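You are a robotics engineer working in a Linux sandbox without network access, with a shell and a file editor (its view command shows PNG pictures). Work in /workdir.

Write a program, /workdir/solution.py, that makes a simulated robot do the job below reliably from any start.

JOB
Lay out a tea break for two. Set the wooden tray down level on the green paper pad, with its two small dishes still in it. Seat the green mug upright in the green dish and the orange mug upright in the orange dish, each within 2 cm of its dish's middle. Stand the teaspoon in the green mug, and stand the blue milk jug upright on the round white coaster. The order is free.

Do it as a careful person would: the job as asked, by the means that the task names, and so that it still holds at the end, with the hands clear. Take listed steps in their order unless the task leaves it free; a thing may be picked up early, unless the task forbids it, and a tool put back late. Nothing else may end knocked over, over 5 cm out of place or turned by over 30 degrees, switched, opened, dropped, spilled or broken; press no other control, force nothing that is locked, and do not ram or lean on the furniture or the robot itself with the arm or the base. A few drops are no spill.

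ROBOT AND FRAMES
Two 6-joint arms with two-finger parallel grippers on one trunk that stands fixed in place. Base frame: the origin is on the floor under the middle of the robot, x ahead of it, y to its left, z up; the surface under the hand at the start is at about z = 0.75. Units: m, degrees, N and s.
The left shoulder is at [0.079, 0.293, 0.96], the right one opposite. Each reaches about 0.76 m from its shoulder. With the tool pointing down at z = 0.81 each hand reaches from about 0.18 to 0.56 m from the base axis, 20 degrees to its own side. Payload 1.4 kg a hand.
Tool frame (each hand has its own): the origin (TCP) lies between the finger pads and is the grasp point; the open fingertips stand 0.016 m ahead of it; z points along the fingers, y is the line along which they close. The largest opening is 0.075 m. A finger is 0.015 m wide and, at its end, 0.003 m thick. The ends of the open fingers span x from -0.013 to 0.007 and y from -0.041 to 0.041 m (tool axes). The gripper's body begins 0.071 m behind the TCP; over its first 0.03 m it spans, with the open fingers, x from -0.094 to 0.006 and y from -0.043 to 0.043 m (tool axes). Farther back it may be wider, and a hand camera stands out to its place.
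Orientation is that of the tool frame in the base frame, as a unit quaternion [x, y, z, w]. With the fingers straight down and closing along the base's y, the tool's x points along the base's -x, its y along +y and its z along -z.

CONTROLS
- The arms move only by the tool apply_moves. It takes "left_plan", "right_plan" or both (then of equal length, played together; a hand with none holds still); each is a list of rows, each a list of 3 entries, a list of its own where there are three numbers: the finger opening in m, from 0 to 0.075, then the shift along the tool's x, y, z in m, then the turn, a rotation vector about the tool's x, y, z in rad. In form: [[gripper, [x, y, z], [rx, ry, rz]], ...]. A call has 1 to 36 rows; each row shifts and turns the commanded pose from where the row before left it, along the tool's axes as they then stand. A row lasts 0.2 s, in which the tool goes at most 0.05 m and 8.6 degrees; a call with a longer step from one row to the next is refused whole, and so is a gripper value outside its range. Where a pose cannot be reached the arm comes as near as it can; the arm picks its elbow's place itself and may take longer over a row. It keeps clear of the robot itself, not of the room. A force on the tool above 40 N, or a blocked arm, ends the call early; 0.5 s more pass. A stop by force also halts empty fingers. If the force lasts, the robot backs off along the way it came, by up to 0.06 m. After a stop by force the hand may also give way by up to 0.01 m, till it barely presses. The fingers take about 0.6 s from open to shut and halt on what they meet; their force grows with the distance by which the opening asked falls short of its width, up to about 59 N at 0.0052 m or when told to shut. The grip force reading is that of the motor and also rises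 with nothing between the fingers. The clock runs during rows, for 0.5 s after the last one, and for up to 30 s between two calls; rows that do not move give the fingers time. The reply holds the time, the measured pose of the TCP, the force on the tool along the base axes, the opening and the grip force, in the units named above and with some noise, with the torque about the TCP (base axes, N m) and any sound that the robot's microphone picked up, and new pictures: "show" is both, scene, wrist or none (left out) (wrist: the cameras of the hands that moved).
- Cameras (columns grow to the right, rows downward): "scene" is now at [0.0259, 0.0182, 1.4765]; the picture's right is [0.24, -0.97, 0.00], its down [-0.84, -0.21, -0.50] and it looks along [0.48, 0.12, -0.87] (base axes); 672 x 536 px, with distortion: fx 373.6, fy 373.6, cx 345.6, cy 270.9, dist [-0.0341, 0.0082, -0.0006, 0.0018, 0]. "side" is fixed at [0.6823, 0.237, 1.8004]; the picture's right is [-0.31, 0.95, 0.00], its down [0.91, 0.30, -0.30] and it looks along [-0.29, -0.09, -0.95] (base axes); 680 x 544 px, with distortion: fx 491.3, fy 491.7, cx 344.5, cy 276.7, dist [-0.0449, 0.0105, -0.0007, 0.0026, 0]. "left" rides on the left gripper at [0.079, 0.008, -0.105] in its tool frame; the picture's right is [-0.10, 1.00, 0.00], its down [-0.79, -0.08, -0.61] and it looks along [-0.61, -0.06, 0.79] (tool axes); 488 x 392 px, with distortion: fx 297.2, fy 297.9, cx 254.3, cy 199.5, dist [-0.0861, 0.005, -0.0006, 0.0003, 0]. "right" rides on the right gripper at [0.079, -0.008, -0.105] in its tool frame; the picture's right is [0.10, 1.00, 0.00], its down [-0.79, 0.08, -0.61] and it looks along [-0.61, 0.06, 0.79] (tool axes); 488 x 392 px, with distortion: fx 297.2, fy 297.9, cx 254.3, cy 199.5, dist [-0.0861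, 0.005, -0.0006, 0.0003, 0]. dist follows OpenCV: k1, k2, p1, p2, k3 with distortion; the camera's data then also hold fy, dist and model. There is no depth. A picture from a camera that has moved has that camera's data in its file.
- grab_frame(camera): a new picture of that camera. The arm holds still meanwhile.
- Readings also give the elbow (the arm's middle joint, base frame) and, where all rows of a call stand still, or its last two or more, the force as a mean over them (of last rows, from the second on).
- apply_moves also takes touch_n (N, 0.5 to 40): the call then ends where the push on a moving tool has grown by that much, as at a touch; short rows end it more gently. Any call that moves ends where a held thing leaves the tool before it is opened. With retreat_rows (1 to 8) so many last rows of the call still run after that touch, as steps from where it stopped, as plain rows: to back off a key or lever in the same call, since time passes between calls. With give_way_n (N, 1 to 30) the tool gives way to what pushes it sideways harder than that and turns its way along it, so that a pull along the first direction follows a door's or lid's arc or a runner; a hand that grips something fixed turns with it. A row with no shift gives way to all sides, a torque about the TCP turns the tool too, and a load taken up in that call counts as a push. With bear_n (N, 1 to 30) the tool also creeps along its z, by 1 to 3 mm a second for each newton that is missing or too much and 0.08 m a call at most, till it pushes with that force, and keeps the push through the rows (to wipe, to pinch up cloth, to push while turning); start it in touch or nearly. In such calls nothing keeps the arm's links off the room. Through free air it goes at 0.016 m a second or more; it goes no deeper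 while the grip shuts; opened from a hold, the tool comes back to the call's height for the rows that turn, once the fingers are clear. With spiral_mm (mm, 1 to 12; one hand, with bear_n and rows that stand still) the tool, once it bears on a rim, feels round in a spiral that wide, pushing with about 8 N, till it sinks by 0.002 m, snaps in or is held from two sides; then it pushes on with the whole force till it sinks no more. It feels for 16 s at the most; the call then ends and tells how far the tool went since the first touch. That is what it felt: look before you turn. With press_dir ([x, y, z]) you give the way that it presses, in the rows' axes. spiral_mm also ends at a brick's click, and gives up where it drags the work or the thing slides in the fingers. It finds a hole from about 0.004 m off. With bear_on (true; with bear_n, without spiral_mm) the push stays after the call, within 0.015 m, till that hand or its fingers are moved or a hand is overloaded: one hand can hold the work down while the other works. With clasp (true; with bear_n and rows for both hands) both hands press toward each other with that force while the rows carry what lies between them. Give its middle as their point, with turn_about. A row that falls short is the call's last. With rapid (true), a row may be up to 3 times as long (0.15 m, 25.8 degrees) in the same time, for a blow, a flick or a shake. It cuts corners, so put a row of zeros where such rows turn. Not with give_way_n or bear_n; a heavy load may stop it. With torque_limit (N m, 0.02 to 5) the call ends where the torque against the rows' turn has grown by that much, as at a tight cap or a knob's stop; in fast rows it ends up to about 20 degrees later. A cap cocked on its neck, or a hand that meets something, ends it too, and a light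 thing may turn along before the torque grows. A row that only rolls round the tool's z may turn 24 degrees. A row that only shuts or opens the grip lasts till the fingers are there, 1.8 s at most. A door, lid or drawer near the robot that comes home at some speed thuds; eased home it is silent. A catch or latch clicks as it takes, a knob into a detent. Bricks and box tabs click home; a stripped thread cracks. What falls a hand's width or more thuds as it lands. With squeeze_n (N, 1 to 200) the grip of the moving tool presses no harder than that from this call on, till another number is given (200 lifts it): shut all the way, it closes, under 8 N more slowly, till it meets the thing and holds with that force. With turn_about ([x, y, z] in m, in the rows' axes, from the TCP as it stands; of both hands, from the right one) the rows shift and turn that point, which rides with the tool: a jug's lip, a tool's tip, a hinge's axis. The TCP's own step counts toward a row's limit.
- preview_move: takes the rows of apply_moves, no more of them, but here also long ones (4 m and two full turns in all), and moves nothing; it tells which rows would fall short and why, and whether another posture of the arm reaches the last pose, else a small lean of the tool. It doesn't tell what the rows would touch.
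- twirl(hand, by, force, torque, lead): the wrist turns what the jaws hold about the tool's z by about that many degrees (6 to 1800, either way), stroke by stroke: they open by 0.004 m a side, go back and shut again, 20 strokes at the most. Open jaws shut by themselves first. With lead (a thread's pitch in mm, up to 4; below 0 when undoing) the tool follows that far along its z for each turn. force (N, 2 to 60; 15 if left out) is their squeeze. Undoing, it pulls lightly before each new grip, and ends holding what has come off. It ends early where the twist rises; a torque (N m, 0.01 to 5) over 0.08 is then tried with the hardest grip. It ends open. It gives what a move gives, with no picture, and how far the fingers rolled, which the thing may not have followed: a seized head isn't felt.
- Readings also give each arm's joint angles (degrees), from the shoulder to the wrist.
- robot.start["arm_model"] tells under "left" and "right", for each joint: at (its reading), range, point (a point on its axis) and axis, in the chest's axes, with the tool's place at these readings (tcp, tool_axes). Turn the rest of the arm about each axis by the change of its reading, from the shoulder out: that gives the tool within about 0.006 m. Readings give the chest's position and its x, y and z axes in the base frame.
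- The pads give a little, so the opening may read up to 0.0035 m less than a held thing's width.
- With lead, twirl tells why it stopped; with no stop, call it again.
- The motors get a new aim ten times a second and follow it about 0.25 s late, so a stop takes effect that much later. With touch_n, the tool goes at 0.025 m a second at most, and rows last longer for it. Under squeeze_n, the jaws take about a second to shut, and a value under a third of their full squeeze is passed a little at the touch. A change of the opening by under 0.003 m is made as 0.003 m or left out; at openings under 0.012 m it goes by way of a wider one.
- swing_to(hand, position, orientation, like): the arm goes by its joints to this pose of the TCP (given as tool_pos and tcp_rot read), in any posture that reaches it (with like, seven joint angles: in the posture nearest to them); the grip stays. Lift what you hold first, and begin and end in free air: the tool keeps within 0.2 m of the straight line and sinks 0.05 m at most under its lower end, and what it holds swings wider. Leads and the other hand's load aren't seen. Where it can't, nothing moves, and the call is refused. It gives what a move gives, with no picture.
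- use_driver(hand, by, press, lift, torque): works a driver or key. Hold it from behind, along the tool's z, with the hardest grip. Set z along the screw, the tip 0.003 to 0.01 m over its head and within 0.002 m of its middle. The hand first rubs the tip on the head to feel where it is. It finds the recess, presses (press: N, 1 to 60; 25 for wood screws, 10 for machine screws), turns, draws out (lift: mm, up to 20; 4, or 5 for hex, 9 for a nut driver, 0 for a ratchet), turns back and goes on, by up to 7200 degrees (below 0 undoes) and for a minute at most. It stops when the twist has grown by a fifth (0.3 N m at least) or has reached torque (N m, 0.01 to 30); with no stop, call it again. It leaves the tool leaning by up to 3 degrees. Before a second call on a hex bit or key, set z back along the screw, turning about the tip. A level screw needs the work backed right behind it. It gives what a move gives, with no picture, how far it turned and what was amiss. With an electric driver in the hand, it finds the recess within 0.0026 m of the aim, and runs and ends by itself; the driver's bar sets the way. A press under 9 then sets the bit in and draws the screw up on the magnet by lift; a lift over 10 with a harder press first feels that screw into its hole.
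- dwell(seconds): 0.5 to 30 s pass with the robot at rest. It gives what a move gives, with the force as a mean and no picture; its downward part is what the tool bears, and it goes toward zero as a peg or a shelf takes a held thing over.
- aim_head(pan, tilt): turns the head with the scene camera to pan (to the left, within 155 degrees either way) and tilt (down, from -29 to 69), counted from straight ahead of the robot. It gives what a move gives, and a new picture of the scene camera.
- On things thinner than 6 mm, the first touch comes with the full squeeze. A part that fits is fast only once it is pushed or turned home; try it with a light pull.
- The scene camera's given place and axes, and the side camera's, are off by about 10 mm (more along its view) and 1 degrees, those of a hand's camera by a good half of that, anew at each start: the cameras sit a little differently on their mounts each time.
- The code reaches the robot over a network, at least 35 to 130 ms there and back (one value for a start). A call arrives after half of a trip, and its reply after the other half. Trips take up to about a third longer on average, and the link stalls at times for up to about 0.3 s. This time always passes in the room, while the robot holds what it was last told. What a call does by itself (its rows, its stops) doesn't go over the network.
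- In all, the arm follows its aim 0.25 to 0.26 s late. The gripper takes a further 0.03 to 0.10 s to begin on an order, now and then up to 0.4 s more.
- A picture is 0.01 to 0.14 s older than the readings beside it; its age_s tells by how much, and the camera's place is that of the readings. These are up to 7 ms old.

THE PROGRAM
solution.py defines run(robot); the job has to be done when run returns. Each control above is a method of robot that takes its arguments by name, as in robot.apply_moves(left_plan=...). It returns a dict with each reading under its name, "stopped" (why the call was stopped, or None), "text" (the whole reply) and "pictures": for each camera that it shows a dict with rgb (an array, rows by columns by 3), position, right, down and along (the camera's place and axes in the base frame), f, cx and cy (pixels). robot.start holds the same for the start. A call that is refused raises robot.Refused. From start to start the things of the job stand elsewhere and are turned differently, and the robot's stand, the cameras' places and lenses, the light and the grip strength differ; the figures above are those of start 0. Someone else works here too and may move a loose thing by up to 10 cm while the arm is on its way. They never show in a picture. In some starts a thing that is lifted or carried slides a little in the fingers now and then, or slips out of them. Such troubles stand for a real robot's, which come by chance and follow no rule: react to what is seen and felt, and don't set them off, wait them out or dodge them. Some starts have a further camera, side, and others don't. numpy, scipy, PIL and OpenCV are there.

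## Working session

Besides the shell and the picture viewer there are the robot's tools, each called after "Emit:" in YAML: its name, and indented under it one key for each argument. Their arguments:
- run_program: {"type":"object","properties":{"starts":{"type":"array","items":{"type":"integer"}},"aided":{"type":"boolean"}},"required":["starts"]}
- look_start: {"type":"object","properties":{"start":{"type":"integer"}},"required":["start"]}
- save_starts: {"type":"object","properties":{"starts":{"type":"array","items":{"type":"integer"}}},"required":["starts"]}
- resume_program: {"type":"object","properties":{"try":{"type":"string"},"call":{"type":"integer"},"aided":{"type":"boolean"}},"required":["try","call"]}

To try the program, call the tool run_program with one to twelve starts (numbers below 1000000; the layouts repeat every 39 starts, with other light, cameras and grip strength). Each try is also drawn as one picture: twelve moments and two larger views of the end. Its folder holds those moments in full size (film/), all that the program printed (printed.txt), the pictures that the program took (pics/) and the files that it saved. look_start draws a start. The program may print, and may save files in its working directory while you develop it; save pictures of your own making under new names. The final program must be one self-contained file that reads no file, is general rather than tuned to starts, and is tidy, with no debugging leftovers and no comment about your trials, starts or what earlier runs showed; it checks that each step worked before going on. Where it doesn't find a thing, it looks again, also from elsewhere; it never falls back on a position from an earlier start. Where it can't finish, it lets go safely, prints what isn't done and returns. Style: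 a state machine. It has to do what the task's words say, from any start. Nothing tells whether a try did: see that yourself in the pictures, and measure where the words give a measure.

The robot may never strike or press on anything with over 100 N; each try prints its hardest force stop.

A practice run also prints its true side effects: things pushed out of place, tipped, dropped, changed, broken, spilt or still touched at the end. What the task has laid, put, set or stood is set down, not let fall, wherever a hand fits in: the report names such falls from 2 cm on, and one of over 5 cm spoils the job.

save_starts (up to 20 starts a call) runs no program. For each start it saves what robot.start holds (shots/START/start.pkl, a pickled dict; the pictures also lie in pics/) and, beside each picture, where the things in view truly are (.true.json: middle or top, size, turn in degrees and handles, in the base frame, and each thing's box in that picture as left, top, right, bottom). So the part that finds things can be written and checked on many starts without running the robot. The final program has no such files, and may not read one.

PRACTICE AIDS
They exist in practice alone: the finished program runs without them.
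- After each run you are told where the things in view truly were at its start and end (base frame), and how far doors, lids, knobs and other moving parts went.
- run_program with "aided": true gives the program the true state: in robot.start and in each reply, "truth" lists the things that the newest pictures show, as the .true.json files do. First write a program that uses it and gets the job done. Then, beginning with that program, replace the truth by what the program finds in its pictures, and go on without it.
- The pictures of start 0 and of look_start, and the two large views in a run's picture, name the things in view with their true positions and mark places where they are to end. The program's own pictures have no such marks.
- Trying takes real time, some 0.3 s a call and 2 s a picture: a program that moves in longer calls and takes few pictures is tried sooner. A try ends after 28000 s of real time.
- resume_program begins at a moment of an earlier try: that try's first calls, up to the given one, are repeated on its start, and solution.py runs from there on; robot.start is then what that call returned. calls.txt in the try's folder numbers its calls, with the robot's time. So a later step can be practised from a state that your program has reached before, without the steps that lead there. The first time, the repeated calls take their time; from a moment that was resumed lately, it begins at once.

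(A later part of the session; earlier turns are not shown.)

```bash
cd /workdir && cat prog/c_scene.py
```

```text
# ---------------------------------------------------------------- seeing

# Each paint as log red over green, log blue over green and log brightness, all relative to the table top.
PAINTS = {"table": (0, 0, 0), "paper": (-0.42, -0.03, -0.14), "green": (-0.62, -0.4, -0.8), "orange": (0.54, -0.8, -0.8),
          "mint": (-0.48, -0.1, -0.28), "peach": (0.34, -0.15, -0.35), "blue": (-0.62, 0.87, -1.0),
          "white": (-0.09, 0.34, 0.19), "wood": (0.12, 0, -0.2), "mouth": (-0.05, 0.26, -0.3),
          "steel": (-0.02, 0.3, -0.4), "dark": (-0.08, 0.3, -1.5), "shade": (0.2, 0.05, -0.85)}
FOUND, IN_SIGHT = 0.6, 0.3   # the least match, and the least share in sight, at which a thing counts as seen


def contrast_axis(paint, behind):
    """Weights that turn the difference between two paints into 1, trusting hue more than brightness."""
    change = np.subtract(paint, behind)
    weighted = change * (1, 0.6, 0.15)
    return weighted / np.maximum((weighted * change).sum(-1, keepdims=True), 1e-3)


def backdrops(layers):
    """The colour behind a thing that stands on the bare table, or before each of the layers."""
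    return np.array([PAINTS["table"]] + [PAINTS[paint or "table"] for _, paint, _ in layers])


class View:
    """A picture, with maps of how well each pixel suits each paint."""

    def __init__(self, picture):
        self.rgb = picture["rgb"].astype(np.float32)
        self.size = np.array(self.rgb.shape[1::-1])
        self.focal = np.array([picture["f"], picture.get("fy", picture["f"])])
        self.centre = np.array([picture["cx"], picture["cy"]])
        self.distortion = picture.get("dist", np.zeros(5))
        axes = Rotation.from_matrix(np.transpose([picture[key] for key in ("right", "down", "along")]))
        self.given_pose = frame(picture["position"], axes.as_matrix())
        red, green, blue = np.moveaxis(np.log(cv2.GaussianBlur(self.rgb, (0, 0), 0.7) + 6), 2, 0)
        u, v, light = red - green - 0.09, blue - green + 0.35, green - 5.3
        self.colour = np.dstack([u, v, light])
        greenish, reddish = ramp(u, -0.15, -0.3) * ramp(v, 0.4, 0.25), ramp(u, 0.14, 0.24)
        grey = ramp(v, 0.08, 0.18) * ramp(abs(u + 0.04), 0.24, 0.16)
        woody = ramp(u, -0.08, 0) * ramp(u, 0.5, 0.38)
        self.maps = {"paper": greenish, "mint": greenish, "green": ramp(u + 0.15 * v, -0.1, -0.22) * ramp(v, 0.2, 0.1),
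                     "peach": reddish * ramp(u - 0.8 * v + 0.3 * light, -0.05, 0.1), "orange": reddish,
                     "blue": ramp(v - u, 0.6, 0.9) * ramp(v, 0.35, 0.5), "white": grey * ramp(light, -0.7, -0.4),
                     "mouth": grey * ramp(light, -2.2, -1.7), "steel": ramp(v, -0.15, -0.05) * ramp(abs(u), 0.3, 0.2),
                     "wood": woody, "shade": woody, "dark": ramp(light, -0.4, -0.8),
                     "table": ramp(abs(u), 0.16, 0.12) * ramp(v, 0.11, 0.08) * ramp(light, -0.8, -0.6)}

    def pixels(self, points):
        x, y = np.moveaxis(points[..., :2] / np.maximum(points[..., 2:], 1e-3), -1, 0)
        k1, k2, p1, p2 = self.distortion[:4]
        r2 = np.minimum(x * x + y * y, 2.0)
        k = 1 + k1 * r2 + k2 * r2 * r2
        return np.stack([x * k + 2 * p1 * x * y + p2 * (r2 + 2 * x * x),
                         y * k + 2 * p2 * x * y + p1 * (r2 + 2 * y * y)], -1) * self.focal + self.centre

    def inside(self, pixels, border=1):
        return ((pixels > border) & (pixels < self.size - 1 - border)).all(-1)

    def sample(self, image, pixels):
        return cv2.remap(image, pixels.astype(np.float32), None, cv2.INTER_LINEAR, borderMode=cv2.BORDER_REPLICATE)

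    def match(self, probes, poses, hidden):
        """For poses in the camera's frame: how well the probes suit the picture, and what share of them is in sight."""
        scores, shares = [], []
        for probe in probes:
            points = transform(poses, probe.points)
            pixels = self.pixels(points)
            weight = np.ones(points.shape[:2])
            if probe.facing is not None:
                facing = probe.facing @ np.swapaxes(poses[:, :3, :3], 1, 2)
                cosine = -(facing * points).sum(2) / np.linalg.norm(facing, axis=2) / np.linalg.norm(points, axis=2)
                weight = ramp(cosine, 0.03, 0.2)
            seen = weight * self.inside(pixels) * (points[..., 2] > 0.03) * (self.sample(hidden, pixels) == 0)
            suits = self.sample(self.maps[probe.paint], pixels)
            for beside in (self.pixels(transform(poses, others)) for others in probe.beside):
                seen *= self.inside(beside) * (self.sample(hidden, beside) == 0)
                change = self.sample(self.colour, pixels) - self.sample(self.colour, beside)
                suits = np.minimum(suits, ramp(change @ contrast_axis(PAINTS[probe.paint], PAINTS[probe.against]), 0.05, 0.35))
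            scores.append(((seen * suits).sum(1) + FOUND) / (seen.sum(1) + 1))
            shares.append(seen.sum(1) / np.maximum(weight.sum(1), 1e-6))
        return (np.min(scores, 0) + np.mean(scores, 0)) / 2, np.mean(shares, 0)

    @staticmethod
    def outlines(pieces):
        """The corners of each convex piece's outline, in the camera's frame."""
        for piece in pieces:
            piece = piece[piece[:, 2] > 0.02]
            flat = (piece[:, :2] / piece[:, 2:]).astype(np.float32)
            if len(piece) > 2 and (flat.min(0) < 1.5).all() and (flat.max(0) > -1.5).all():
                corners = cv2.convexHull(flat, returnPoints=False)[:, 0]
                yield piece[np.r_[corners, corners[0]]]

    def draw(self, layers):
        """For layers (owner, paint, pieces) from back to front: the number of the one that each pixel shows."""
        index = np.zeros(self.rgb.shape[:2], np.uint8)
        for number, (_, _, pieces) in enumerate(layers, 1):
            for corners in self.outlines(pieces):
                cv2.fillPoly(index, [np.round(np.clip(self.pixels(corners), -3000, 3000) * 8).astype(np.int32)], number, shift=3)
        return index

    def trace(self, layers, spacing=4):
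        """Samples the outlines that stay in sight: their layer, the layer behind, the point and its normal."""
        samples = [np.zeros((0, 6))]
        for number, (_, paint, pieces) in enumerate(layers, 1):
            for corners in self.outlines(pieces if paint else ()):
                sides = np.diff(np.clip(self.pixels(corners), -3000, 3000), axis=0)
                lengths = np.hypot(*sides.T) + 1e-9
                ends = np.r_[0, np.cumsum(lengths)]
                way = np.arange(spacing / 2, ends[-1], spacing)
                k = np.searchsorted(ends, way) - 1
                share = ((way - ends[k]) / lengths[k])[:, None]
                share = share * corners[k, 2:] / (share * corners[k, 2:] + (1 - share) * corners[k + 1, 2:])
                samples.append(np.c_[np.full(len(k), number), corners[k] + (corners[k + 1] - corners[k]) * share,
                                     sides[k, ::-1] * (1, -1) / lengths[k, None]])
        samples = np.vstack(samples)
        samples = samples[self.inside(self.pixels(samples[:, 1:4]), 5)]
        layer, points, normals = samples[:, 0].astype(int), samples[:, 1:4], samples[:, 4:]
        index, pixels = self.draw(layers), self.pixels(points)
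        deep, within, behind, far = (index[tuple(np.round(pixels + off * normals).astype(int).T[::-1])] for off in (-3, -1, 2.5, 4.5))
        free = (within == layer) & (deep <= layer) & (behind < layer) & (far < layer)
        return layer[free], behind[free], points[free], normals[free]

    def edges(self, paint, behind, pixels, normals, reach):
        """Looks across one outline for a paint's edge: how many pixels out it lies, and how sure that is."""
        def across(image, offsets):
            return self.sample(image, pixels[:, None] + normals[:, None] * offsets[..., None])

        wide = np.arange(-reach - 4, reach + 5.0)[None]
        level = (across(self.colour, wide) * contrast_axis(PAINTS[paint], behind)[:, None]).sum(2)
        step = cv2.filter2D(level, -1, np.array([[0.2, 0.4, 0.4, 0, -0.4, -0.4, -0.2]]))
        suits = across(self.maps[paint], wide)
        peak = (step[:, 4:-4] >= step[:, 3:-5]) & (step[:, 4:-4] >= step[:, 5:-3])
        sure = peak * ramp(step[:, 4:-4], 0.05, 0.55) * np.maximum(suits[:, 3:-5], suits[:, 2:-6])
        offsets, rows, expected, slack = wide[0, 4:-4], np.arange(len(pixels)), 0, reach
        if reach > 5:
            shifts = np.transpose(grid(*[np.linspace(-reach, reach, 25)] * 2))
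            shifts = shifts[np.hypot(*shifts.T) <= reach]
            slack = 2 + reach / 8
            spread = cv2.dilate(sure, np.ones((1, 1 + 2 * int(slack / 2)), np.uint8))
            votes = spread[rows, np.round(shifts @ normals.T).astype(int) + reach].sum(1)
            expected = normals @ shifts[np.argmax(votes * (1 - 0.3 * (shifts ** 2).sum(1) / reach ** 2)), :, None]
        nearness = np.exp(-0.7 * ((offsets - expected) / slack) ** 2) * np.ones_like(sure)
        best = np.argmax(sure * nearness, 1)
        fine = offsets[best, None] + np.arange(-3, 3.1, 0.5)
        strip = across(self.rgb, fine)
        slope = -(np.diff(strip, axis=1) * (strip[:, :3].mean(1) - strip[:, -3:].mean(1))[:, None]).sum(2)
        slope = np.maximum(slope, 0) ** 2 + 1e-6
        sure = sure[rows, best] * (nearness[rows, best] > 0.1)
        return (slope * (fine[:, 1:] - 0.25)).sum(1) / slope.sum(1), sure * (sure > 0.2)


def changed_share(before, after):
    """How much of the disc in a square patch shows colours that were nowhere near there before."""
    after = after - np.median(after - before, (0, 1))
    near = np.ones((5, 5), np.uint8)
    excess = np.maximum(after - cv2.dilate(before, near), cv2.erode(before, near) - after)
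    disc = cv2.getStructuringElement(cv2.MORPH_ELLIPSE, before.shape[:2]) > 0
    return (excess.max(2) > 0.07)[disc].mean()


def spread(shifts, turns):
    """Standard deviations of a step, from millimetres and degrees."""
    return np.r_[np.broadcast_to(shifts, 3) / 1000, np.radians(np.broadcast_to(turns, 3))]


CAMERA_ERROR, MOUNT_ERROR = spread((8, 8, 14), 0.9), spread((3, 3, 6), 0.5)
JOINT_ERROR, FLEX = np.radians((0.8, 0.6, 0.6, 2.0, 2.0, 3.0)), spread(1.5, 0.7)
STANDING, IN_HAND = spread((12, 12, 0.5), (0.3, 0.3, 12)), spread(4, 5)
SET_DOWN = spread((4, 4, 1.5), (1.5, 1.5, 4))
DRIFT, SLIDE = spread((1, 1, 0.1), (0.05, 0.05, 1)), spread(1.5, 2)


class Scene:
    """Where things, hands and cameras truly are: a tree of poses, each with a Kalman filtered correction.

    A hand's pose is its reading, corrected for constant errors of the joints and for a flex that
    changes with the posture. Every picture is fitted with all of these at once.
    """

    def __init__(self, start):
        nodes = [*SHAPES, *SIDES, *(side + " joints" for side in SIDES), *(name + " camera" for name in (*SIDES, "scene", "side"))]
        self.slot = {node: slice(6 * i, 6 * i + 6) for i, node in enumerate(nodes)}
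        self.mean, self.covariance = np.zeros(6 * len(nodes)), np.eye(6 * len(nodes))
        self.parent, self.base, self.lever, self.joints, self.gap = {}, {}, {}, {}, {}
        self.missing = set(SHAPES)
        self.bare_table = np.zeros((0, 2), np.float32)
        self.empty_mouth = None
        for side in SIDES:
            self.reset(side + " joints", None, np.eye(4), JOINT_ERROR)
            self.reset(side, side + " joints", np.eye(4), FLEX)
        self.read(start)
        for side in SIDES:
            mount = np.linalg.inv(self.reading(side)) @ View(start["pictures"][side]).given_pose
            self.reset(side + " camera", side, mount, MOUNT_ERROR)
        for camera in ("scene", "side"):
            self.reset(camera + " camera", None, np.eye(4), CAMERA_ERROR)

    def reset(self, node, parent, pose, deviation):
        slot = self.slot[node]
        self.parent[node], self.base[node], self.mean[slot] = parent, pose, 0
        self.covariance[slot], self.covariance[:, slot] = 0, 0
        self.covariance[slot, slot] = np.diag(deviation ** 2)

    def loosen(self, node, deviation):
        self.covariance[self.slot[node], self.slot[node]] += np.diag(deviation ** 2)

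    def read(self, reply):
        for side in SIDES:
            reading = frame(reply[side + "_tool_pos"], Rotation.from_quat(reply[side + "_tcp_rot"]).as_matrix())
            joints = joints_for(side, reading)
            kept = np.exp(-np.linalg.norm(joints - self.joints.get(side, joints)) / 80)
            slot = self.slot[side]
            self.mean[slot] *= kept
            self.covariance[slot] *= kept
            self.covariance[:, slot] *= kept
            self.loosen(side, FLEX * np.sqrt(1 - kept ** 2))
            self.base[side + " joints"], self.lever[side + " joints"] = reading, jacobian(side, joints)
            self.joints[side], self.gap[side] = joints, reply[side + "_finger_gap"]

    def reading(self, side):
        return self.base[side + " joints"]

    def joint_readings(self, side, tools):
        """What the joints read when a hand truly has these poses, or is as near to them as it can come."""
        joints = joints_for(side, tools @ np.linalg.inv(self.local(side))) - np.degrees(self.mean[self.slot[side + " joints"]])
        return within_limits(joints)

    def local(self, node):
        correction = self.mean[self.slot[node]]
        if node in self.lever:
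            side = node.split()[0]
            return tool_pose(side, self.joints[side] + np.degrees(correction))
        return self.base[node] @ nudge(correction)

    def pose(self, node):
        return self.pose(self.parent[node]) @ self.local(node) if self.parent[node] else self.local(node)

    def chain(self, node):
        return [node] + self.chain(self.parent[node]) if node else []

    def known(self):
        return [name for name in SHAPES if name in self.base]

    def held(self, name):
        return any(node in SIDES for node in self.chain(name))

    def in_hand(self, name):
        return self.local(name)

    def attach(self, name, side, pose):
        self.reset(name, side, pose, IN_HAND)
        self.missing.discard(name)

    def spoon_in_mug(self):
        return self.parent.get("spoon") == "green mug"

    def centre_in_hand(self, name):
        return transform(self.in_hand(name), SKINS[name][:, :3]).mean(0)

    def lose(self, name):
        """Notes that a thing has left the hand and has come to rest somewhere below."""
        pose = self.pose(name)
        if name == "spoon" and np.hypot(*(pose - self.pose("green mug"))[:2, 3]) < MUG_RADIUS:
            self.reset(name, "green mug", shift(z=MUG_FLOOR) @ SPOON_UPRIGHT, SET_DOWN)
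        else:
            self.put(name, levelled(pose, self.floor_under(name, *pose[:2, 3])))
        self.missing |= set(with_contents(name))

    def put(self, name, pose, deviation=STANDING):
        carrier = "tray" if name in DISHES.values() and "tray" in self.base else None
        self.reset(name, carrier, np.linalg.inv(self.pose(carrier)) @ pose if carrier else pose, deviation)

    def floor_under(self, name, x, y):
        """The height at which a thing would stand at these places."""
        floor = np.full(np.shape(x), TABLE + TRAY_FLOOR * (name in DISHES.values()))
        for support, half, rise in (("pad", PAD_HALF, PAD_HEIGHT), ("coaster", 0.035, COASTER_HEIGHT), ("tray", TRAY_HALF, TRAY_FLOOR),
                                    ("green dish", 0.025, DISH_SEAT), ("orange dish", 0.025, DISH_SEAT)):
            if support in self.base and SHAPES[support].level < SHAPES[name].level:
                pose = self.pose(support)
                over = (abs((np.stack([x, y], -1) - pose[:2, 3]) @ pose[:2, :2]) < half).all(-1)
                floor = np.where(over, np.maximum(floor, pose[2, 3] + rise), floor)
        return floor

    def layers(self, camera, names):
        """What the camera should see, back to front. Layers without a paint only hide others."""
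        eye = self.pose(camera + " camera")
        into = np.linalg.inv(eye)

        def order(name):
            return SHAPES[name].level + 5 * (self.held(name) and name != "spoon"), -np.hypot(*(self.pose(name) - eye)[:2, 3])

        layers = [(name, paint, [transform(into @ self.pose(name), piece) for piece in pieces])
                  for name in sorted(names, key=order) for paint, pieces in SHAPES[name].parts
                  if paint != "mouth" or (np.linalg.inv(self.pose(name)) @ eye)[2, 3] > MUG_HEIGHT + 0.01]
        layers.append(("plate", None, [transform(into, oblong(*PLATE_HALF, PLATE_TOP))]))
        for side in SIDES:
            hand = into @ self.pose(side)
            if side == camera:
                empty = self.gap[side] > 0.02 and side not in [self.parent[name] for name in self.known()]
                layers.append((side, "dark" if empty else None, [transform(hand, piece) for piece in finger_pieces(self.gap[side])]))
                layers.append((side, None, [transform(hand, piece) for piece in palm_pieces(self.gap[side])]))
            else:
                layers.append((side, None, [transform(into, piece) for piece in arm_pieces(side, self.joints[side], self.gap[side])]))
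        return layers

    def sensitivity(self, view, camera, owner, points, normals):
        """How far outline points move along their normals, in pixels, with each entry of the state."""
        across = normals * view.focal / points[:, 2:]
        push = np.c_[across, -(across * points[:, :2]).sum(1) / points[:, 2]]
        into = np.linalg.inv(self.pose(camera + " camera"))
        rows = np.zeros((len(points), len(self.mean)))
        for sign, chain in ((1, self.chain(owner)), (-1, self.chain(camera + " camera"))):
            for node in chain:
                pose = into @ self.pose(node)
                local = np.c_[push @ pose[:3, :3], np.cross(points - pose[:3, 3], push) @ pose[:3, :3]]
                rows[:, self.slot[node]] += sign * local @ self.lever.get(node, np.eye(6))
        return rows

    def fit(self, view, camera, names):
        """Moves the estimate until the outlines lie on the picture's edges. Returns the new covariance."""
        prior, information = self.mean.copy(), np.linalg.inv(self.covariance)
        total = information
        for narrowing in (1, 0.6, 0.3, 0.15, 0, 0):
            layers = self.layers(camera, names)
            layer, behind, points, normals = view.trace(layers)
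            found = []
            for number in np.unique(layer):
                (owner, paint, _), own = layers[number - 1], layer == number
                rows = self.sensitivity(view, camera, owner, points[own], normals[own])
                doubt = np.sqrt(((rows @ self.covariance) * rows).sum(1).max())
                reach = max(3, int(narrowing * min(4 + 2.5 * doubt, 50)))
                offsets, sure = view.edges(paint, backdrops(layers)[behind[own]], view.pixels(points[own]), normals[own], reach)
                found.append((rows, offsets, sure / max(2, own.sum() / 15), np.full(own.sum(), reach)))
            if not found:
                break
            rows, offsets, weights, reaches = map(np.concatenate, zip(*found))
            step = np.zeros(len(prior))
            for tolerance in (1, 0.5, 0.3, 0.2):
                trust = weights / (1 + ((offsets - rows @ step) / np.maximum(tolerance * reaches, 1.2)) ** 2) ** 2
                total = information + rows.T @ (rows * trust[:, None])
                step = np.linalg.solve(total, rows.T @ (trust * offsets) - information @ (self.mean - prior))
            self.mean = self.mean + step
        return np.linalg.inv(total)

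    def note_table(self, view, camera):
        """Adds the large stretches of bare table top that a picture shows, as points a centimetre apart."""
        x, y = np.meshgrid(np.arange(-0.2, 1.3, 0.01), np.arange(-1, 1, 0.01))
        spots = transform(np.linalg.inv(self.pose(camera + " camera")), np.dstack([x, y, np.full_like(x, TABLE)]))
        pixels = view.pixels(spots)
        bare = view.inside(pixels) & (spots[..., 2] > 0.1) & (view.sample(view.maps["table"], pixels) > 0.5)
        bare = cv2.morphologyEx(bare.astype(np.uint8), cv2.MORPH_OPEN, np.ones((3, 3), np.uint8))
        stretch = cv2.connectedComponents(bare)[1]
        large = (bare > 0) & (np.bincount(stretch.ravel())[stretch] > 300)
        self.bare_table = np.unique(np.vstack([self.bare_table, np.c_[x[large], y[large]]]).astype(np.float32), axis=0)

    def on_table(self, poses):
        """Whether poses are within the outline of all the table top that has been seen."""
        if len(self.bare_table) < 3:
            return np.full(len(poses), True)
        outline = cv2.convexHull(self.bare_table)[:, 0]
        sides = np.roll(outline, -1, 0) - outline
        inward = sides[:, ::-1] * (-1, 1) / np.hypot(*sides.T)[:, None]
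        return (poses[:, :2, 3] @ inward.T - (outline * inward).sum(1)).min(1) > -0.02

    def is_bare(self, poses, radius):
        """Whether the table top has been seen bare all round poses."""
        seen = cKDTree(self.bare_table).query_ball_point(poses[:, :2, 3], radius, return_length=True)
        return seen > 0.93 * np.pi * (radius / 0.01) ** 2

    def hidden_from(self, view, camera, name, others):
        """The pixels in which the robot or other things may cover a thing."""
        return view.draw(self.layers(camera, [other for other in others if other != name and {name, other} != set(DISHES.values())
                                              and SHAPES[other].level >= SHAPES[name].level])).clip(0, 1)

    def search(self, view, camera, name, others):
        """The pose, on the table within the arms' reach, at which a standing thing suits the picture best."""
        if name == "tray" and camera in SIDES and not set(DISHES.values()) & set(others):
            return None
        shape, into = SHAPES[name], np.linalg.inv(self.pose(camera + " camera"))
        hidden = self.hidden_from(view, camera, name, others)
        x, y = grid(np.arange(0.05, 0.96, 0.005), np.arange(-0.75, 0.75, 0.005))
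        poses = shift(x, y, self.floor_under(name, x, y))
        eye = self.pose(camera + " camera")
        likely = (np.hypot(x - 0.06, abs(y) - 0.3) < 0.88) & self.on_table(poses) & (distance(poses, eye) < 2.8 * (eye[2, 3] - TABLE))
        for other in others:
            if {name, other} <= set(with_contents("tray")):
                likely &= distance(poses, self.pose(other)) < (0.08 if "tray" in (name, other) else 0.15)
        poses = poses[likely]
        if name != "tray" and len(shape.yaws) > 1:
            poses = poses[np.argsort(-self.ranks(view, shape.probes[:1], into @ poses, hidden))[:300]]
        poses = (poses[:, None] @ turn("z", np.array(shape.yaws))).reshape(-1, 4, 4)
        return poses[self.ranks(view, shape.probes, into @ poses, hidden).argmax()] if len(poses) else None

    @staticmethod
    def ranks(view, probes, poses, hidden):
        results = [view.match(probes, part, hidden) for part in np.array_split(poses, 1 + len(poses) // 4000) if len(part)]
        return np.concatenate([[]] + [0.3 + (score - 0.3) * np.sqrt(share) for score, share in results])

    def handle_turn(self, view, camera, name, others):
        """By how much a vessel must be turned for its handle to lie where the picture shows one."""
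        paint, pieces = SHAPES[name].parts[0]
        below = self.layers(camera, [other for other in others if other not in VESSELS])
        behind = backdrops(below)[view.draw(below)]
        level = ((view.colour - behind) * contrast_axis(PAINTS[paint], behind)).sum(2)
        near_paint = cv2.dilate(view.maps[paint], np.ones((5, 5), np.uint8))
        gain = (ramp(level, 0.1, 0.5) * near_paint - 0.3) * (self.hidden_from(view, camera, name, others) == 0)
        pose, angles = np.linalg.inv(self.pose(camera + " camera")) @ self.pose(name), np.arange(0, 360, 10)
        areas = np.array([gain[view.draw([(name, paint, [transform(pose @ turn("z", angle), piece) for piece in pieces])]) > 0].sum()
                          for angle in angles]) * (pose[2, 3] / view.focal[0]) ** 2
        settled = np.degrees(np.sqrt(self.covariance[self.slot[name], self.slot[name]][5, 5])) < 8
        return angles[np.argmax(areas + (2e-4 if settled else 3e-5) * (angles == 0))]

    def judge(self, view, camera, name, others, pose=None):
        """True if the picture shows the thing at a pose, False if it shows that it is not there, None if it cannot tell."""
        if any(self.judge(view, camera, dish, others) for dish in with_contents(name)[1:] if dish in others):
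            return True
        pose, least = (self.pose(name), IN_SIGHT) if pose is None else (pose, SHAPES[name].findable)
        score, share = view.match(SHAPES[name].probes, np.linalg.inv(self.pose(camera + " camera")) @ pose[None],
                                  self.hidden_from(view, camera, name, others))
        return None if share[0] < least else bool(score[0] > FOUND)

    def sees_spoon_in_mug(self, view):
        """Compares the green mug's mouth in a picture of the head camera with how it looked while empty."""
        x, y = np.meshgrid(*[np.linspace(-0.03, 0.03, 41)] * 2)
        pose = np.linalg.inv(self.pose("scene camera")) @ shift(*self.pose("green mug")[:3, 3])
        mouth = view.sample(view.colour, view.pixels(transform(pose, np.dstack([x, y, np.full_like(x, MUG_HEIGHT)]))))
        if not self.spoon_in_mug() or self.empty_mouth is None:
            self.empty_mouth = mouth
        return changed_share(self.empty_mouth, mouth) > 0.03

    def observe(self, picture, camera, wanted=()):
        """Updates the estimate from a picture, and searches it for wanted things that are not where they were.

        Returns the names of the things that it shows.
        """
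        view = View(picture)
        if camera not in SIDES:
            self.base[camera + " camera"] = view.given_pose
            self.note_table(view, camera)
        for name in self.known():
            self.loosen(name, SLIDE if self.parent[name] in SIDES else DRIFT)
        wanted = [name for name in SHAPES if name in wanted and not (name in self.base and self.held(name))]
        # Pictures show too little of the spoon to follow it while it is in a hand or in the mug.
        names = [name for name in self.known() if name not in self.missing and not (name == "spoon" and self.parent[name])]
        prior = self.mean.copy()

        def refit():
            self.mean = prior.copy()
            return self.fit(view, camera, names)

        def move(name, pose):
            contents = {dish: self.pose(dish) for dish in with_contents(name)[1:] if dish in self.base}
            for thing, place in {name: pose, **contents}.items():
                self.put(thing, place)
                prior[self.slot[thing]] = 0

        covariance = refit()
        gone = [name for name in names if self.judge(view, camera, name, names) is False]
        if gone:
            names = [name for name in names if name not in gone]
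            covariance = refit()
        in_mug = set()
        if camera == "scene" and "spoon" in wanted and "green mug" in names and self.sees_spoon_in_mug(view):
            in_mug.add("spoon")
        sought = [name for name in wanted if name not in names and name not in in_mug]
        for name in sought:
            pose = self.search(view, camera, name, names)
            if pose is not None and self.judge(view, camera, name, names, pose):
                move(name, pose)
                names.append(name)
        if set(sought) & set(names):
            covariance = refit()
        for name in set(wanted) & set(names) & set(VESSELS):
            angle = self.handle_turn(view, camera, name, names)
            if angle:
                move(name, self.pose(name) @ turn("z", angle))
                covariance = refit()
        self.covariance = covariance
        shown = in_mug | {name for name in names if self.judge(view, camera, name, names)}
        self.missing = (self.missing | set(sought)) - shown
        return shown
```

```bash
cd /workdir && cat prog/d_planner.py prog/e_arm.py; cat src/devlog.py
```

```text
# ---------------------------------------------------------------- planning

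ROBOT_PLATE = (np.eye(4), [(0, *PLATE_HALF, 0.01, TABLE, PLATE_TOP + 0.005)])
PARKED = {side: joints_for(side, shift(0.25, 0.52 * sign, 1.02) @ pointing(45 * sign, 10))
          for side, sign in zip(SIDES, (1, -1))}
LOOKOUTS = [(side, shift(*ARM_BASE[side]) @ turn("z", swing * sign) @ shift(0.24, 0, 0.05) @ pointing(0))
            for swing in (0, 95, -40, 45) for side, sign in zip(SIDES, (1, -1))]


@dataclass
class Grip:
    """How a kind of thing is taken."""
    opening: float   # of the fingers on the way in and out
    holding: tuple   # the openings that mean it is held
    lift: float      # how far it is raised at either end of its way


GRIPS = {"tray": Grip(0.03, (0.002, 0.016), 0.03), "green mug": Grip(0.04, (0.001, 0.016), 0.04),
         "orange mug": Grip(0.04, (0.001, 0.016), 0.04), "jug": Grip(OPEN, (0.045, 0.07), 0.025),
         "spoon": Grip(0.034, (0.0008, 0.012), 0.04)}

SPOON_DROOP = 5        # allowed for in a spoon held by its end, which can only give way downwards
SPOON_EDGEWISE = 0.004   # a narrower grip means that its stem has rolled over between the fingers


@dataclass
class Plan:
    name: str
    side: str
    grasp: np.ndarray   # the tool in the thing's frame as the fingers shut
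    hold: np.ndarray    # the same once the thing has settled between them
    origin: np.ndarray  # where the thing stood
    goal: np.ndarray    # where it is to end
    final: bool         # if not, the goal is a spot from which it is easier to take
    cost: float
    detours: int = 0    # how often the goal has been chosen anew on the way


def cost_of(plan):
    return plan.cost if plan else np.inf


def tray_grasps():
    """Pinches of a long wall near its middle, and of a short wall, where the hand can tilt to reach farther."""
    wall, along, heading, tilt, lean = grid((0, 180), (-0.012, 0, 0.012), (-90, 90), np.arange(-10, 56, 5), (0, 2, 4))
    tips = turn("z", wall) @ shift(0.003 - TRAY_HALF[0], along, TRAY_FLOOR + 0.007)
    hold = pointing(heading, tilt) @ shift(z=-0.016)
    long_walls = tips @ turn("y", -lean) @ hold, tips @ hold, 0.25 * lean + 40 * abs(along) + (tilt / 45) ** 2
    wall, along, heading, tilt = grid((-1, 1), np.arange(-0.05, 0.021, 0.005), (0, 180), np.arange(20, 56, 5))
    hold = (turn("z", heading) @ shift(along, wall * (TRAY_HALF[1] - 0.003), TRAY_FLOOR + 0.005 + 0.005 * np.sin(np.radians(tilt)))
            @ pointing(0, tilt) @ shift(z=-0.016))
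    short_walls = hold, hold, 1.5 + ((along - 0.01) / 0.035) ** 2 + ((tilt - 40) / 30) ** 2
    return tuple(map(np.concatenate, zip(long_walls, short_walls)))


def mug_grasps():
    """Pinches of the rim, away from the handle."""
    around, heading, tilt = grid(np.arange(45, 316, 15), (-90, 90), np.arange(-10, 51, 10))
    grasp = turn("z", around) @ shift(MUG_RADIUS - 0.002, 0, MUG_HEIGHT - 0.007) @ pointing(heading, tilt) @ shift(0.004)
    return grasp, grasp, (tilt / 30) ** 2 + 0.4 * (abs(wrap(around)) < 60)


def jug_grasps():
    """Grasps across the neck, between spout and handle."""
    off, end, tilt = grid(np.arange(-50, 51, 10), (0, 180), np.arange(20, 81, 5))
    grasp = shift(z=0.085 + 0.008 * ramp(tilt, 60, 80)) @ pointing(end + off, tilt) @ shift(0.003, 0, 0.002)
    cost = 1.2 * (off / 50) ** 4 + ((tilt - 55) / 35) ** 2
    return grasp, grasp, cost


def spoon_grasps():
    """Fingertip pinches across the stem: square ones near its end, and any at its arch, which stands higher."""
    along, heading, skew, tilt, lean = np.hstack([grid((-0.096, -0.086), (0, 180), 0, np.arange(-40, 51, 10), 0),
                                                  grid((-0.064, -0.05), (0, 180), np.arange(-60, 61, 15), np.arange(-40, 51, 10),
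                                                       (-20, -12, -6, 0, 6, 12, 20))])
    tips = transform(pointing(0, tilt, lean), [(x, y, 0) for x in (0.0054, -0.008) for y in (-0.006, 0.006)])
    seat = shift(along, 0, 0.001 - tips[..., 2].min(1))
    hold = pointing(heading, tilt, lean) @ shift(z=-0.016)
    cost = (skew / 35) ** 2 + (lean / 14) ** 2 + 0.6 * (tilt / 45) ** 2 + 0.2 * ((along == -0.096) | (along == -0.05))
    droop = -SPOON_DROOP * (along < -0.08)
    return seat @ turn("z", skew) @ hold, seat @ turn("y", droop) @ hold, cost


GRASPS = {"tray": tray_grasps(), "green mug": mug_grasps(), "orange mug": mug_grasps(), "jug": jug_grasps(),
          "spoon": spoon_grasps()}


def nearest_solid(points, radii, obstacles):
    """The least distance from each set of balls to the obstacles."""
    least = np.full(points.shape[:-2], 1.0)
    for pose, solids in obstacles:
        x, y, z = np.moveaxis((points - pose[:3, 3]) @ pose[:3, :3], -1, 0)
        for middle, half_x, half_y, rounding, bottom, top in solids:
            dx, dy = abs(x - middle) - half_x, abs(y) - half_y
            flat = np.hypot(np.maximum(dx, 0), np.maximum(dy, 0)) + np.minimum(np.maximum(dx, dy), 0) - rounding
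            tall = np.maximum(z - top, bottom - z)
            gap = np.hypot(np.maximum(flat, 0), np.maximum(tall, 0)) + np.minimum(np.maximum(flat, tall), 0)
            least = np.minimum(least, (gap - radii).min(-1))
    return least


def placed_balls(*sets):
    points = np.concatenate([transform(pose, balls[:, :3]) for pose, balls in sets], -2)
    return points, np.concatenate([balls[:, 3] for _, balls in sets])


def standoff(side, tool, back=0.075, up=0.03):
    """The reachable pose nearest to one behind and above a grasp."""
    return tool_pose(side, within_limits(joints_for(side, shift(z=up) @ tool @ shift(z=-back))))


def line(side, start, end, by_joints=False):
    """Joint angles along a straight way of the tool, or of the joints."""
    first, last = (within_limits(joints_for(side, pose)) for pose in (start, end))
    count = 2 + int(max(distance(start, end) / 0.015, abs(last - first).max() / 4))
    if by_joints:
        return np.linspace(first, last, count)
    step = step_between(start, end)
    return within_limits(joints_for(side, np.array([start @ nudge(step * t) for t in np.linspace(0, 1, count)])))


class Planner:
    def __init__(self, scene, ignored=()):
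        self.scene, self.ignored = scene, ignored
        self.dislike = {name: np.zeros(len(grasps)) for name, (grasps, _, _) in GRASPS.items()}

    def note_failure(self, plan):
        """Makes grasps like one that failed less attractive."""
        tips_and_palm = [(0, 0, 0.016), (0, 0, -0.03), (0.03, 0, 0)]
        apart = np.linalg.norm(transform(GRASPS[plan.name][0], tips_and_palm) - transform(plan.grasp, tips_and_palm), axis=2)
        self.dislike[plan.name] += np.exp(-apart.mean(1) / 0.015)

    def obstacles(self, *without):
        names = [name for name in self.scene.known() if name not in without + self.ignored]
        return [(self.scene.pose(name), SHAPES[name].solids) for name in names] + [ROBOT_PLATE]

    def clearance(self, side, joints, gap, target=None, carried=False):
        """The room round the arm and its fingers; the fingers may touch the target, and nothing minds it if it is carried."""
        links = link_poses(side, joints)
        points, radii = placed_balls((links[-1], PALM_BALLS), *[(links[i], balls) for i, balls in LINK_BALLS.items()])
        moving = with_contents(target) if carried else ()
        room = np.minimum(nearest_solid(points, radii, self.obstacles(*moving)), (points[..., 2] - radii).min(-1) - TABLE)
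        beside = self.obstacles(target, *moving, "pad", "coaster") if target else self.obstacles()
        return np.minimum(room, nearest_solid(*placed_balls((links[-1], finger_balls(gap))), beside))

    def thing_clearance(self, name, poses, *without):
        return nearest_solid(*placed_balls((poses, SKINS[name])), self.obstacles(*with_contents(name), *without))

    def station_cost(self, side, name, tools, carried):
        """How awkward it is to take or leave a thing with these tool poses; infinite if it cannot be done."""
        grip, flat = GRIPS[name], tools.reshape(-1, 4, 4)
        joints = joints_for(side, flat)
        room = np.minimum(joint_room(joints), joint_room(joints_for(side, shift(z=grip.lift) @ flat)) + 3)
        cost = np.full(len(flat), np.inf)
        usable = np.flatnonzero(room > 0)
        for part in np.array_split(usable, 1 + len(usable) // 2000):
            behind = joints_for(side, standoff(side, flat[part], 0.05, 0.01))
            clear = np.minimum(self.clearance(side, joints[part], grip.opening, name, carried),
                               self.clearance(side, behind, grip.opening, name, carried))
            cost[part] = np.where(clear > 0.002, 2 * np.exp(-room[part] / 10) + 4 * np.exp(-clear / 0.01), np.inf)
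        return cost.reshape(tools.shape[:-2])

    def goals(self, name):
        """The poses in which a thing may end, and what each costs."""
        pose = self.scene.pose
        if name == "tray":
            quarter, skew, along = grid((0, 90, 180, 270), (-20, -10, 0, 10, 20), (-0.03, -0.015, 0, 0.015, 0.03))
            goals = levelled(pose("pad"), TABLE + PAD_HEIGHT) @ shift(0, along) @ turn("z", quarter + skew)
            swing = wrap(yaw_of(goals) - yaw_of(pose("tray")))
            cost = (swing / 50) ** 2 + (skew / 12) ** 2 + (along / 0.03) ** 2 + 0.5 * (skew != 0)
            return goals, cost + self.crowding(name, goals, "pad")
        if name in DISHES:
            dish = pose(DISHES[name])
            goals = levelled(dish, dish[2, 3] + DISH_SEAT) @ turn("z", np.arange(0, 360, 10)) @ shift(-0.003)
            cost = self.crowding(name, goals, "pad", *with_contents("tray"), *DISHES)
            for other in set(DISHES.values()) & set(self.scene.known()) - {DISHES[name]}:
                handle_gap = distance(goals @ shift(0.07, 0, -DISH_SEAT), pose(other)) - MUG_RADIUS
                cost += 4 * np.exp(-(handle_gap - 0.01) / 0.015)
            return goals, cost
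        if name == "jug":
            off, towards, yaw = grid((0, 0.006, 0.012, 0.018), (150, 180, 210), np.arange(0, 360, 6))
            coaster = pose("coaster")
            goals = shift(*coaster[:2, 3], TABLE + COASTER_HEIGHT) @ turn("z", towards) @ shift(off) @ turn("z", yaw)
            return goals, (off / 0.01) ** 2 + self.crowding(name, goals, "coaster")
        towards, lean, roll = grid(np.arange(0, 360, 30), (0, 9, 18), np.arange(0, 360, 15))
        once = (lean > 0) | (towards == 0)
        towards, lean, roll = towards[once], lean[once], roll[once]
        goals = (shift(*pose("green mug")[:3, 3]) @ turn("z", towards) @ shift(-0.018 * np.tan(np.radians(lean)), 0, MUG_FLOOR + 0.006)
                 @ turn("y", lean) @ turn("z", roll) @ SPOON_UPRIGHT)
        return goals, (lean / 18) ** 2

    def crowding(self, name, poses, *without):
        clear = self.thing_clearance(name, poses, *without)
        return np.where(clear > 0, 3 * np.exp(-np.maximum(clear, 0) / 0.008), np.inf)

    def finishing_costs(self, side, name, holds, goals, goal_costs):
        """For each hold, the best of the goals and its cost."""
        usable = np.flatnonzero(np.isfinite(goal_costs))
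        if not len(usable) or not len(holds):
            return np.zeros(len(holds), int), np.full(len(holds), np.inf)
        costs = self.station_cost(side, name, goals[usable] @ holds[:, None], True) + goal_costs[usable]
        return usable[costs.argmin(1)], costs.min(1)

    def low_way_cost(self, side, name, hold, goal):
        """How tight the straight way is for a thing that is kept just above the table."""
        start = self.scene.pose(name)
        step = step_between(start, goal)
        poses = shift(z=GRIPS[name].lift) @ np.array([start @ nudge(step * t) for t in np.linspace(0.15, 0.9, 6)])
        clear = min(self.clearance(side, within_limits(joints_for(side, poses @ hold)), 0.01, name, True).min(),
                    self.thing_clearance(name, poses, "pad").min())
        return min(4 * np.exp(-clear / 0.015), 8.0)

    def sound_grasps(self, name):
        """Which grasps will do for the thing's final move."""
        fingertips = GRASPS[name][1] @ shift(z=0.016)
        return (fingertips[:, 0, 3] < -0.08) | (name != "spoon")

    def best_plan(self, name, sides, goals, goal_costs, allowed, final):
        grasps, holds, costs = (values[allowed] for values in GRASPS[name])
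        best = None
        for side in sides:
            taking = costs + self.dislike[name][allowed] + self.station_cost(side, name, self.scene.pose(name) @ grasps, False)
            short = [i for i in np.argsort(taking)[:90] if np.isfinite(taking[i])]
            goal, leaving = self.finishing_costs(side, name, holds[short], goals, goal_costs)
            total = taking[short] + leaving
            if name == "tray":
                total += [self.low_way_cost(side, name, holds[i], goals[j]) for i, j in zip(short, goal)]
            if short and total.min() < cost_of(best):
                i = total.argmin()
                best = Plan(name, side, grasps[short[i]], holds[short[i]], self.scene.pose(name), goals[goal[i]], final, total[i])
        return best

    def free_spots(self, name):
        """Poses on the bare table near a thing, and the cost of getting there."""
        x, y, yaw = grid(np.arange(0.32, 0.63, 0.06), np.arange(-0.56, 0.57, 0.07), np.arange(0, 360, 30))
        spots = shift(x, y, TABLE) @ turn("z", yaw)
        spots = spots[distance(spots, self.scene.pose(name)) < 0.4]
        spots = spots[(self.thing_clearance(name, spots) > 0.03) & self.scene.is_bare(spots, 0.07)]
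        return spots, 3 * distance(spots, self.scene.pose(name))

    def handy_spots(self, name):
        """Free spots, with the cost of finishing the thing's move from each."""
        spots, away = self.free_spots(name)
        grasps, holds, costs = (values[self.sound_grasps(name)] for values in GRASPS[name])
        onward = np.full(len(spots), np.inf)
        for side in SIDES:
            total = costs + self.finishing_costs(side, name, holds, *self.goals(name))[1]
            short = [i for i in np.argsort(total)[:12] if np.isfinite(total[i])]
            if short and len(spots):
                taking = self.station_cost(side, name, spots[:, None] @ grasps[short], True)
                onward = np.minimum(onward, (taking + total[short]).min(1))
        onward += away
        best = np.argsort(onward)[:150]
        return spots[best], onward[best]

    def plan(self, name, sides=SIDES):
        """The best way to move a thing to its goal, by way of a free spot if the direct way is poor."""
        direct = self.best_plan(name, sides, *self.goals(name), self.sound_grasps(name), True)
        if name == "tray":
            return self.make_room(direct) or direct
        if cost_of(direct) < 4.5:
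            return direct
        staged = self.best_plan(name, sides, *self.handy_spots(name), slice(None), False)
        return staged if cost_of(staged) + 1.5 < cost_of(direct) else direct

    def new_goal(self, plan, final):
        """The plan for a thing that is in the hand already: to its goal if that is asked for and can be reached, else to a free spot."""
        hold = np.linalg.inv(self.scene.in_hand(plan.name))
        goals, costs = self.goals(plan.name) if final else self.free_spots(plan.name)
        (best,), (cost,) = self.finishing_costs(plan.side, plan.name, hold[None], goals, costs)
        if np.isfinite(cost):
            return replace(plan, goal=goals[best], final=final, detours=plan.detours + 1)
        return self.new_goal(plan, False) if final else replace(plan, goal=plan.origin, final=False)

    def make_room(self, direct):
        """A plan that sets a thing aside if it stands in the tray's way."""
        for names in [(name,) for name in GRIPS if name != "tray"] + [tuple(DISHES)]:
            if cost_of(direct) < 3.5 or not set(names) <= set(self.scene.known()):
                continue
            without = Planner(self.scene, names)
            if cost_of(without.best_plan("tray", SIDES, *without.goals("tray"), slice(None), True)) + 3 < cost_of(direct):
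                spots, costs = self.free_spots(names[0])
                lane = np.minimum(*(distance(spots, self.scene.pose(end)) for end in ("tray", "pad")))
                plan = self.best_plan(names[0], SIDES, spots, np.where(lane > 0.3, costs, np.inf), slice(None), False)
                if plan:
                    return plan
        return None

    def route(self, side, start, end, gap, carried=None):
        """Joint angles from one tool pose to another, as low as is clear."""
        best = (-np.inf, None)
        for rise in (0, 0.02, 0.04, 0.07, 0.1, 0.14, 0.2):
            top = max(start[2, 3], end[2, 3]) + rise
            corners = [shift(z=top - pose[2, 3]) @ pose for pose in (start, end)]
            for corners in ([corners] if rise else [[start, end], corners]):
                for by_joints in (False, True):
                    way = np.vstack([line(side, start, corners[0]), line(side, *corners, by_joints), line(side, corners[1], end)])
                    if abs(np.diff(way, axis=0)).max() > 12:
                        continue
                    tools = tool_pose(side, way)
                    clear = self.clearance(side, way, gap, carried, bool(carried))
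                    if carried:
                        poses = tools @ self.scene.in_hand(carried)
                        floor = transform(poses, SKINS[carried][:, :3])[..., 2].min(1) - TABLE
                        clear = np.minimum(clear, np.minimum(floor, self.thing_clearance(carried, poses)))
                    from_ends = np.minimum(distance(tools, start), distance(tools, end))
                    wanted = np.minimum(min(clear[0], clear[-1]) - 0.003 + 0.3 * from_ends, 0.015 if carried else 0.035)
                    margin = (clear - wanted).min()
                    if margin >= 0:
                        return way
                    best = max(best, (margin, way), key=lambda entry: entry[0])
        return best[1]


# ---------------------------------------------------------------- moving an arm

STIFFNESS = np.array([80.0, 80.0, 90.0, 15.0, 16.0, 18.0])   # N m per radian
FRICTION = np.array([0.2, 0.6, 0.35, 0.35, 0.3, 0.25])      # degrees by which a moving joint stays behind
FAST, STEADY, SLOW, GENTLE = (0.04, 7.0), (0.022, 5.0), (0.011, 2.5), (0.005, 1.5)   # shift and turn per row


class Stopped(Exception):
    """A move was cut short by a push on the hand, or by the loss of what it held."""


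class Arm:
    """Moves one arm through true poses, allowing for its reading errors, its sag and its friction."""

    def __init__(self, robot, scene, side):
        self.robot, self.scene, self.side = robot, scene, side
        self.aim = scene.reading(side)
        self.opening = OPEN
        self.load = None          # weight and its centre in the tool frame
        self.trim = np.zeros(6)   # joint angles added to make up for what the arm fell short by

    @property
    def pose(self):
        return self.scene.pose(self.side)

    @property
    def gap(self):
        return self.scene.gap[self.side]

    def sag(self, joints):
        if self.load is None:
            return np.zeros(6)
        weight, centre = self.load
        force = -weight * tool_pose(self.side, joints)[2, :3]
        return np.degrees(jacobian(self.side, joints).T @ np.r_[force, np.cross(centre, force)] / STIFFNESS)

    def send(self, aims, **options):
        for first in range(0, len(aims), 36):
            poses = [self.aim, *aims[first:first + 36]]
            rows = [[self.opening, step[:3].tolist(), step[3:].tolist()] for step in map(step_between, poses, poses[1:])]
            reply = self.robot.apply_moves(**{self.side + "_plan": rows}, **options)
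            self.scene.read(reply)
            self.aim = poses[-1]
            if reply["stopped"]:
                self.aim, self.trim = self.scene.reading(self.side), np.zeros(6)
                raise Stopped(reply["stopped"])

    def follow(self, way, pace):
        """Goes along joint angles that stand for true poses, easing in and out."""
        joints = self.scene.joint_readings(self.side, tool_pose(self.side, way))
        lead = list(accumulate(np.diff(joints, axis=0), lambda lead, step: np.clip(lead + 4 * step, -FRICTION, FRICTION),
                               initial=np.zeros(6)))
        joints = joints + lead - [self.sag(row) for row in joints] + self.trim
        present = joints_for(self.side, self.aim)
        fade = np.linspace(1, 0, len(joints))[:, None] ** 2
        joints = np.clip(joints + fade * (present - joints[0]), JOINT_MIN - (1, 1, 3, 0.5, 0.5, 0.5), JOINT_MAX + 0.5)
        poses = tool_pose(self.side, joints)
        steps = abs(np.array([step_between(a, b) for a, b in zip(poses, poses[1:])]))
        rows = np.r_[0, np.cumsum(np.max([np.linalg.norm(steps[:, :3], axis=1) / pace[0],
                                          np.degrees(np.linalg.norm(steps[:, 3:], axis=1)) / pace[1],
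                                          abs(np.diff(joints, axis=0)).max(1) / 9], axis=0) + 1e-6)]
        count = int(rows[-1]) + (3 if rows[-1] > 2 else 1)
        speed = np.minimum(np.minimum(np.arange(1, count + 1), np.arange(count, 0, -1)) / 3, 1)
        times = np.cumsum(speed) / speed.sum() * rows[-1]
        self.send(tool_pose(self.side, np.transpose([np.interp(times, rows, angle) for angle in joints.T])))

    def go(self, target, pace=SLOW):
        self.follow(line(self.side, self.pose, target), pace)

    def make_up_for(self, target):
        """Adds what the arm now falls short of a pose by to its coming moves."""
        short = self.scene.joint_readings(self.side, target) - self.scene.joints[self.side]
        self.trim = np.clip(self.trim + 0.8 * short, -5, 5)

    def settle(self, target, tolerance=0.002, tries=3):
        for _ in range(tries):
            if distance(self.pose, target) < tolerance:
                break
            self.make_up_for(target)
            self.go(target)

    def relax(self):
        """Stops pulling or pushing: the command comes to where the tool is."""
        self.load, self.trim = None, np.zeros(6)
        self.go(self.pose)

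    def set_fingers(self, opening, squeeze=200, rows=3):
        self.opening = opening
        self.send([self.aim] * rows, squeeze_n=squeeze)




# ---- development harness
import pickle,traceback,copy,time,sys
LOG=[]; JOB=[]; NOTES=open('notes.txt','w'); TRUTH=[[]]; NOW=[0]; PREV={}
def say(*a): print(*a,file=NOTES,flush=True)
def true_poses(T,prev):
    out={}
    for keys,nm,off,dy in ((('green mug','orange mug'),'mug',.0187,0),(('green dish','orange dish'),'dish',0,90),(('jug',),'jug',.0185,0),(('pad',),'pad',0,0),(('tray',),'tray',0,90),(('coaster',),'coaster',0,0),(('spoon',),'teaspoon',-.048,0)):
        for t in T:
            if nm in t['name']:
                P=shift(*t['centre'][:2],t['foot_top_z'][0])@turn('z',t['yaw']+dy)@shift(-off)
                if nm=='teaspoon':
                    if t['centre'][1]>.8: continue
                    CEN[0]=np.array(t['centre'])
                ks=[k for k in keys if k in prev]
                if ks: out[min(ks,key=lambda k:distance(prev[k],P))]=(P,t.get('tilt',0))
    return out
class Spy:
    def __init__(s,r): s._r=r; s.start=r.start; s.Refused=r.Refused; LOG.append(dict(call='start',reply=r.start))
    def __getattr__(s,name):
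        def f(**k):
            try: r=getattr(s._r,name)(**k)
            except s.Refused as e: say('   REFUSED',e); raise
            LOG.append(dict(call=name,args=k,reply={a:b for a,b in r.items() if a!='pictures'}))
            NOW[0]=r.get('t',NOW[0])
            if r.get('truth'): TRUTH[0]=r['truth']
            if r.get('stopped'): say('   STOPPED',len(LOG)-1,r['stopped'][:70])
            for key in r:
                if 'out of reach' in key: say('   ',len(LOG)-1,key,str(r[key])[:80])
            return r
        return f
LOOKS=[]; OFF=[np.zeros(3)]; CEN=[0]; WAS=[None]
_obs=Scene.observe
def observe(s,picture,camera,wanted=()):
    before=copy.deepcopy(s.__dict__); wanted=list(wanted); t0=time.time(); shown=_obs(s,picture,camera,wanted)
    pic=dict(picture); pic['rgb']=cv2.imencode('.png',picture['rgb'])[1]
    LOOKS.append(dict(call=len(LOG)-1,before=before,after=copy.deepcopy(s.__dict__),picture=pic,camera=camera,wanted=wanted,truth=TRUTH[0]))
    W=true_poses(TRUTH[0],{k:s.pose(k) for k in s.known()}); job=JOB[0]; out=[]
    focus=[job.plan.name,SUPPORTS[job.plan.name]] if job.plan else []
    E=[(s.pose(k)-P)[:3,3]*(1,1,0) for k,(P,_) in W.items() if k not in s.missing and k!='spoon']; med=np.median(E,0) if len(E)>2 else OFF[0]; OFF[0]=med
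    for k,(P,tilt) in W.items():
        T=s.pose(k); e=((T-P)[:3,3]-med)*1000;
        if k=='spoon': e=((T@shift(-.048,0,.007))[:3,3]-CEN[0]-med)*1000
        pass; dy=wrap(yaw_of(T)-yaw_of(P))
        if k in('tray','pad'): dy=(dy+90)%180-90
        if 'dish' in k or k=='coaster': dy=0
        if k in focus[:1] or k in focus and s.held(focus[0]) or (np.abs(e).max()>15 or abs(dy)>15) and not (k=="spoon" and s.spoon_in_mug()): out.append('%s%s(%d %d %d y%d t%d/%d)'%(k[:1]+k.split()[-1][:1] if ' ' in k else k[:2],'' if k in shown else '?',*np.round(e),round(dy),round(tilt_of(T)),round(tilt)))
    say('  L%d%s'%(len(LOOKS)-1,camera[:2]),*out,'MISSING %s'%sorted(s.missing) if s.missing!=WAS[0] else ''); WAS[0]=set(s.missing)
    return shown
Scene.observe=observe
def wrapstate(n):
    f=getattr(TeaBreak,n)
    def g(s):
        x=''
        if s.plan and n not in('survey','choose','search','finish'):
            a=s.arm; x='%s%s %s %s gap%.1f'%(s.plan.name,'' if s.plan.final else '*',a.side[0],np.round(a.pose[:3,3]*1000).astype(int),a.gap*1000)
            if n=='approach': x+=' cost%.1f tilt%d'%(s.plan.cost,180-tilt_of(s.grasp_pose()))
            if n in('grasp','lift','back_off'): x+=' off%s'%np.round(step_between(s.grasp_pose(),a.pose)*[1e3,1e3,1e3,57,57,57]).astype(int)
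            if n=='let_go': x+=' off%s'%np.round((s.scene.pose(s.plan.name)-s.plan.goal)[:3,3]*1000).astype(int)
        if n!='choose': say('%s c%d t%d'%(n,len(LOG)-1,NOW[0]),x)
        return f(s)
    setattr(TeaBreak,n,g)
for n in 'begin survey choose search approach grasp lift carry set_down let_go back_off recover finish'.split(): wrapstate(n)
_init=TeaBreak.__init__
def init(s,r): _init(s,r); JOB.append(s)
TeaBreak.__init__=init
_run=run
def run(robot):
    try: _run(Spy(robot))
    except Exception: traceback.print_exc(file=sys.stdout)
    finally:
        pickle.dump(LOG,open('log.pkl','wb')); pickle.dump(LOOKS,open('looks.pkl','wb'))
        if JOB: print('tries',dict(JOB[0].tries),'stops',JOB[0].stops,'t',NOW[0])
```

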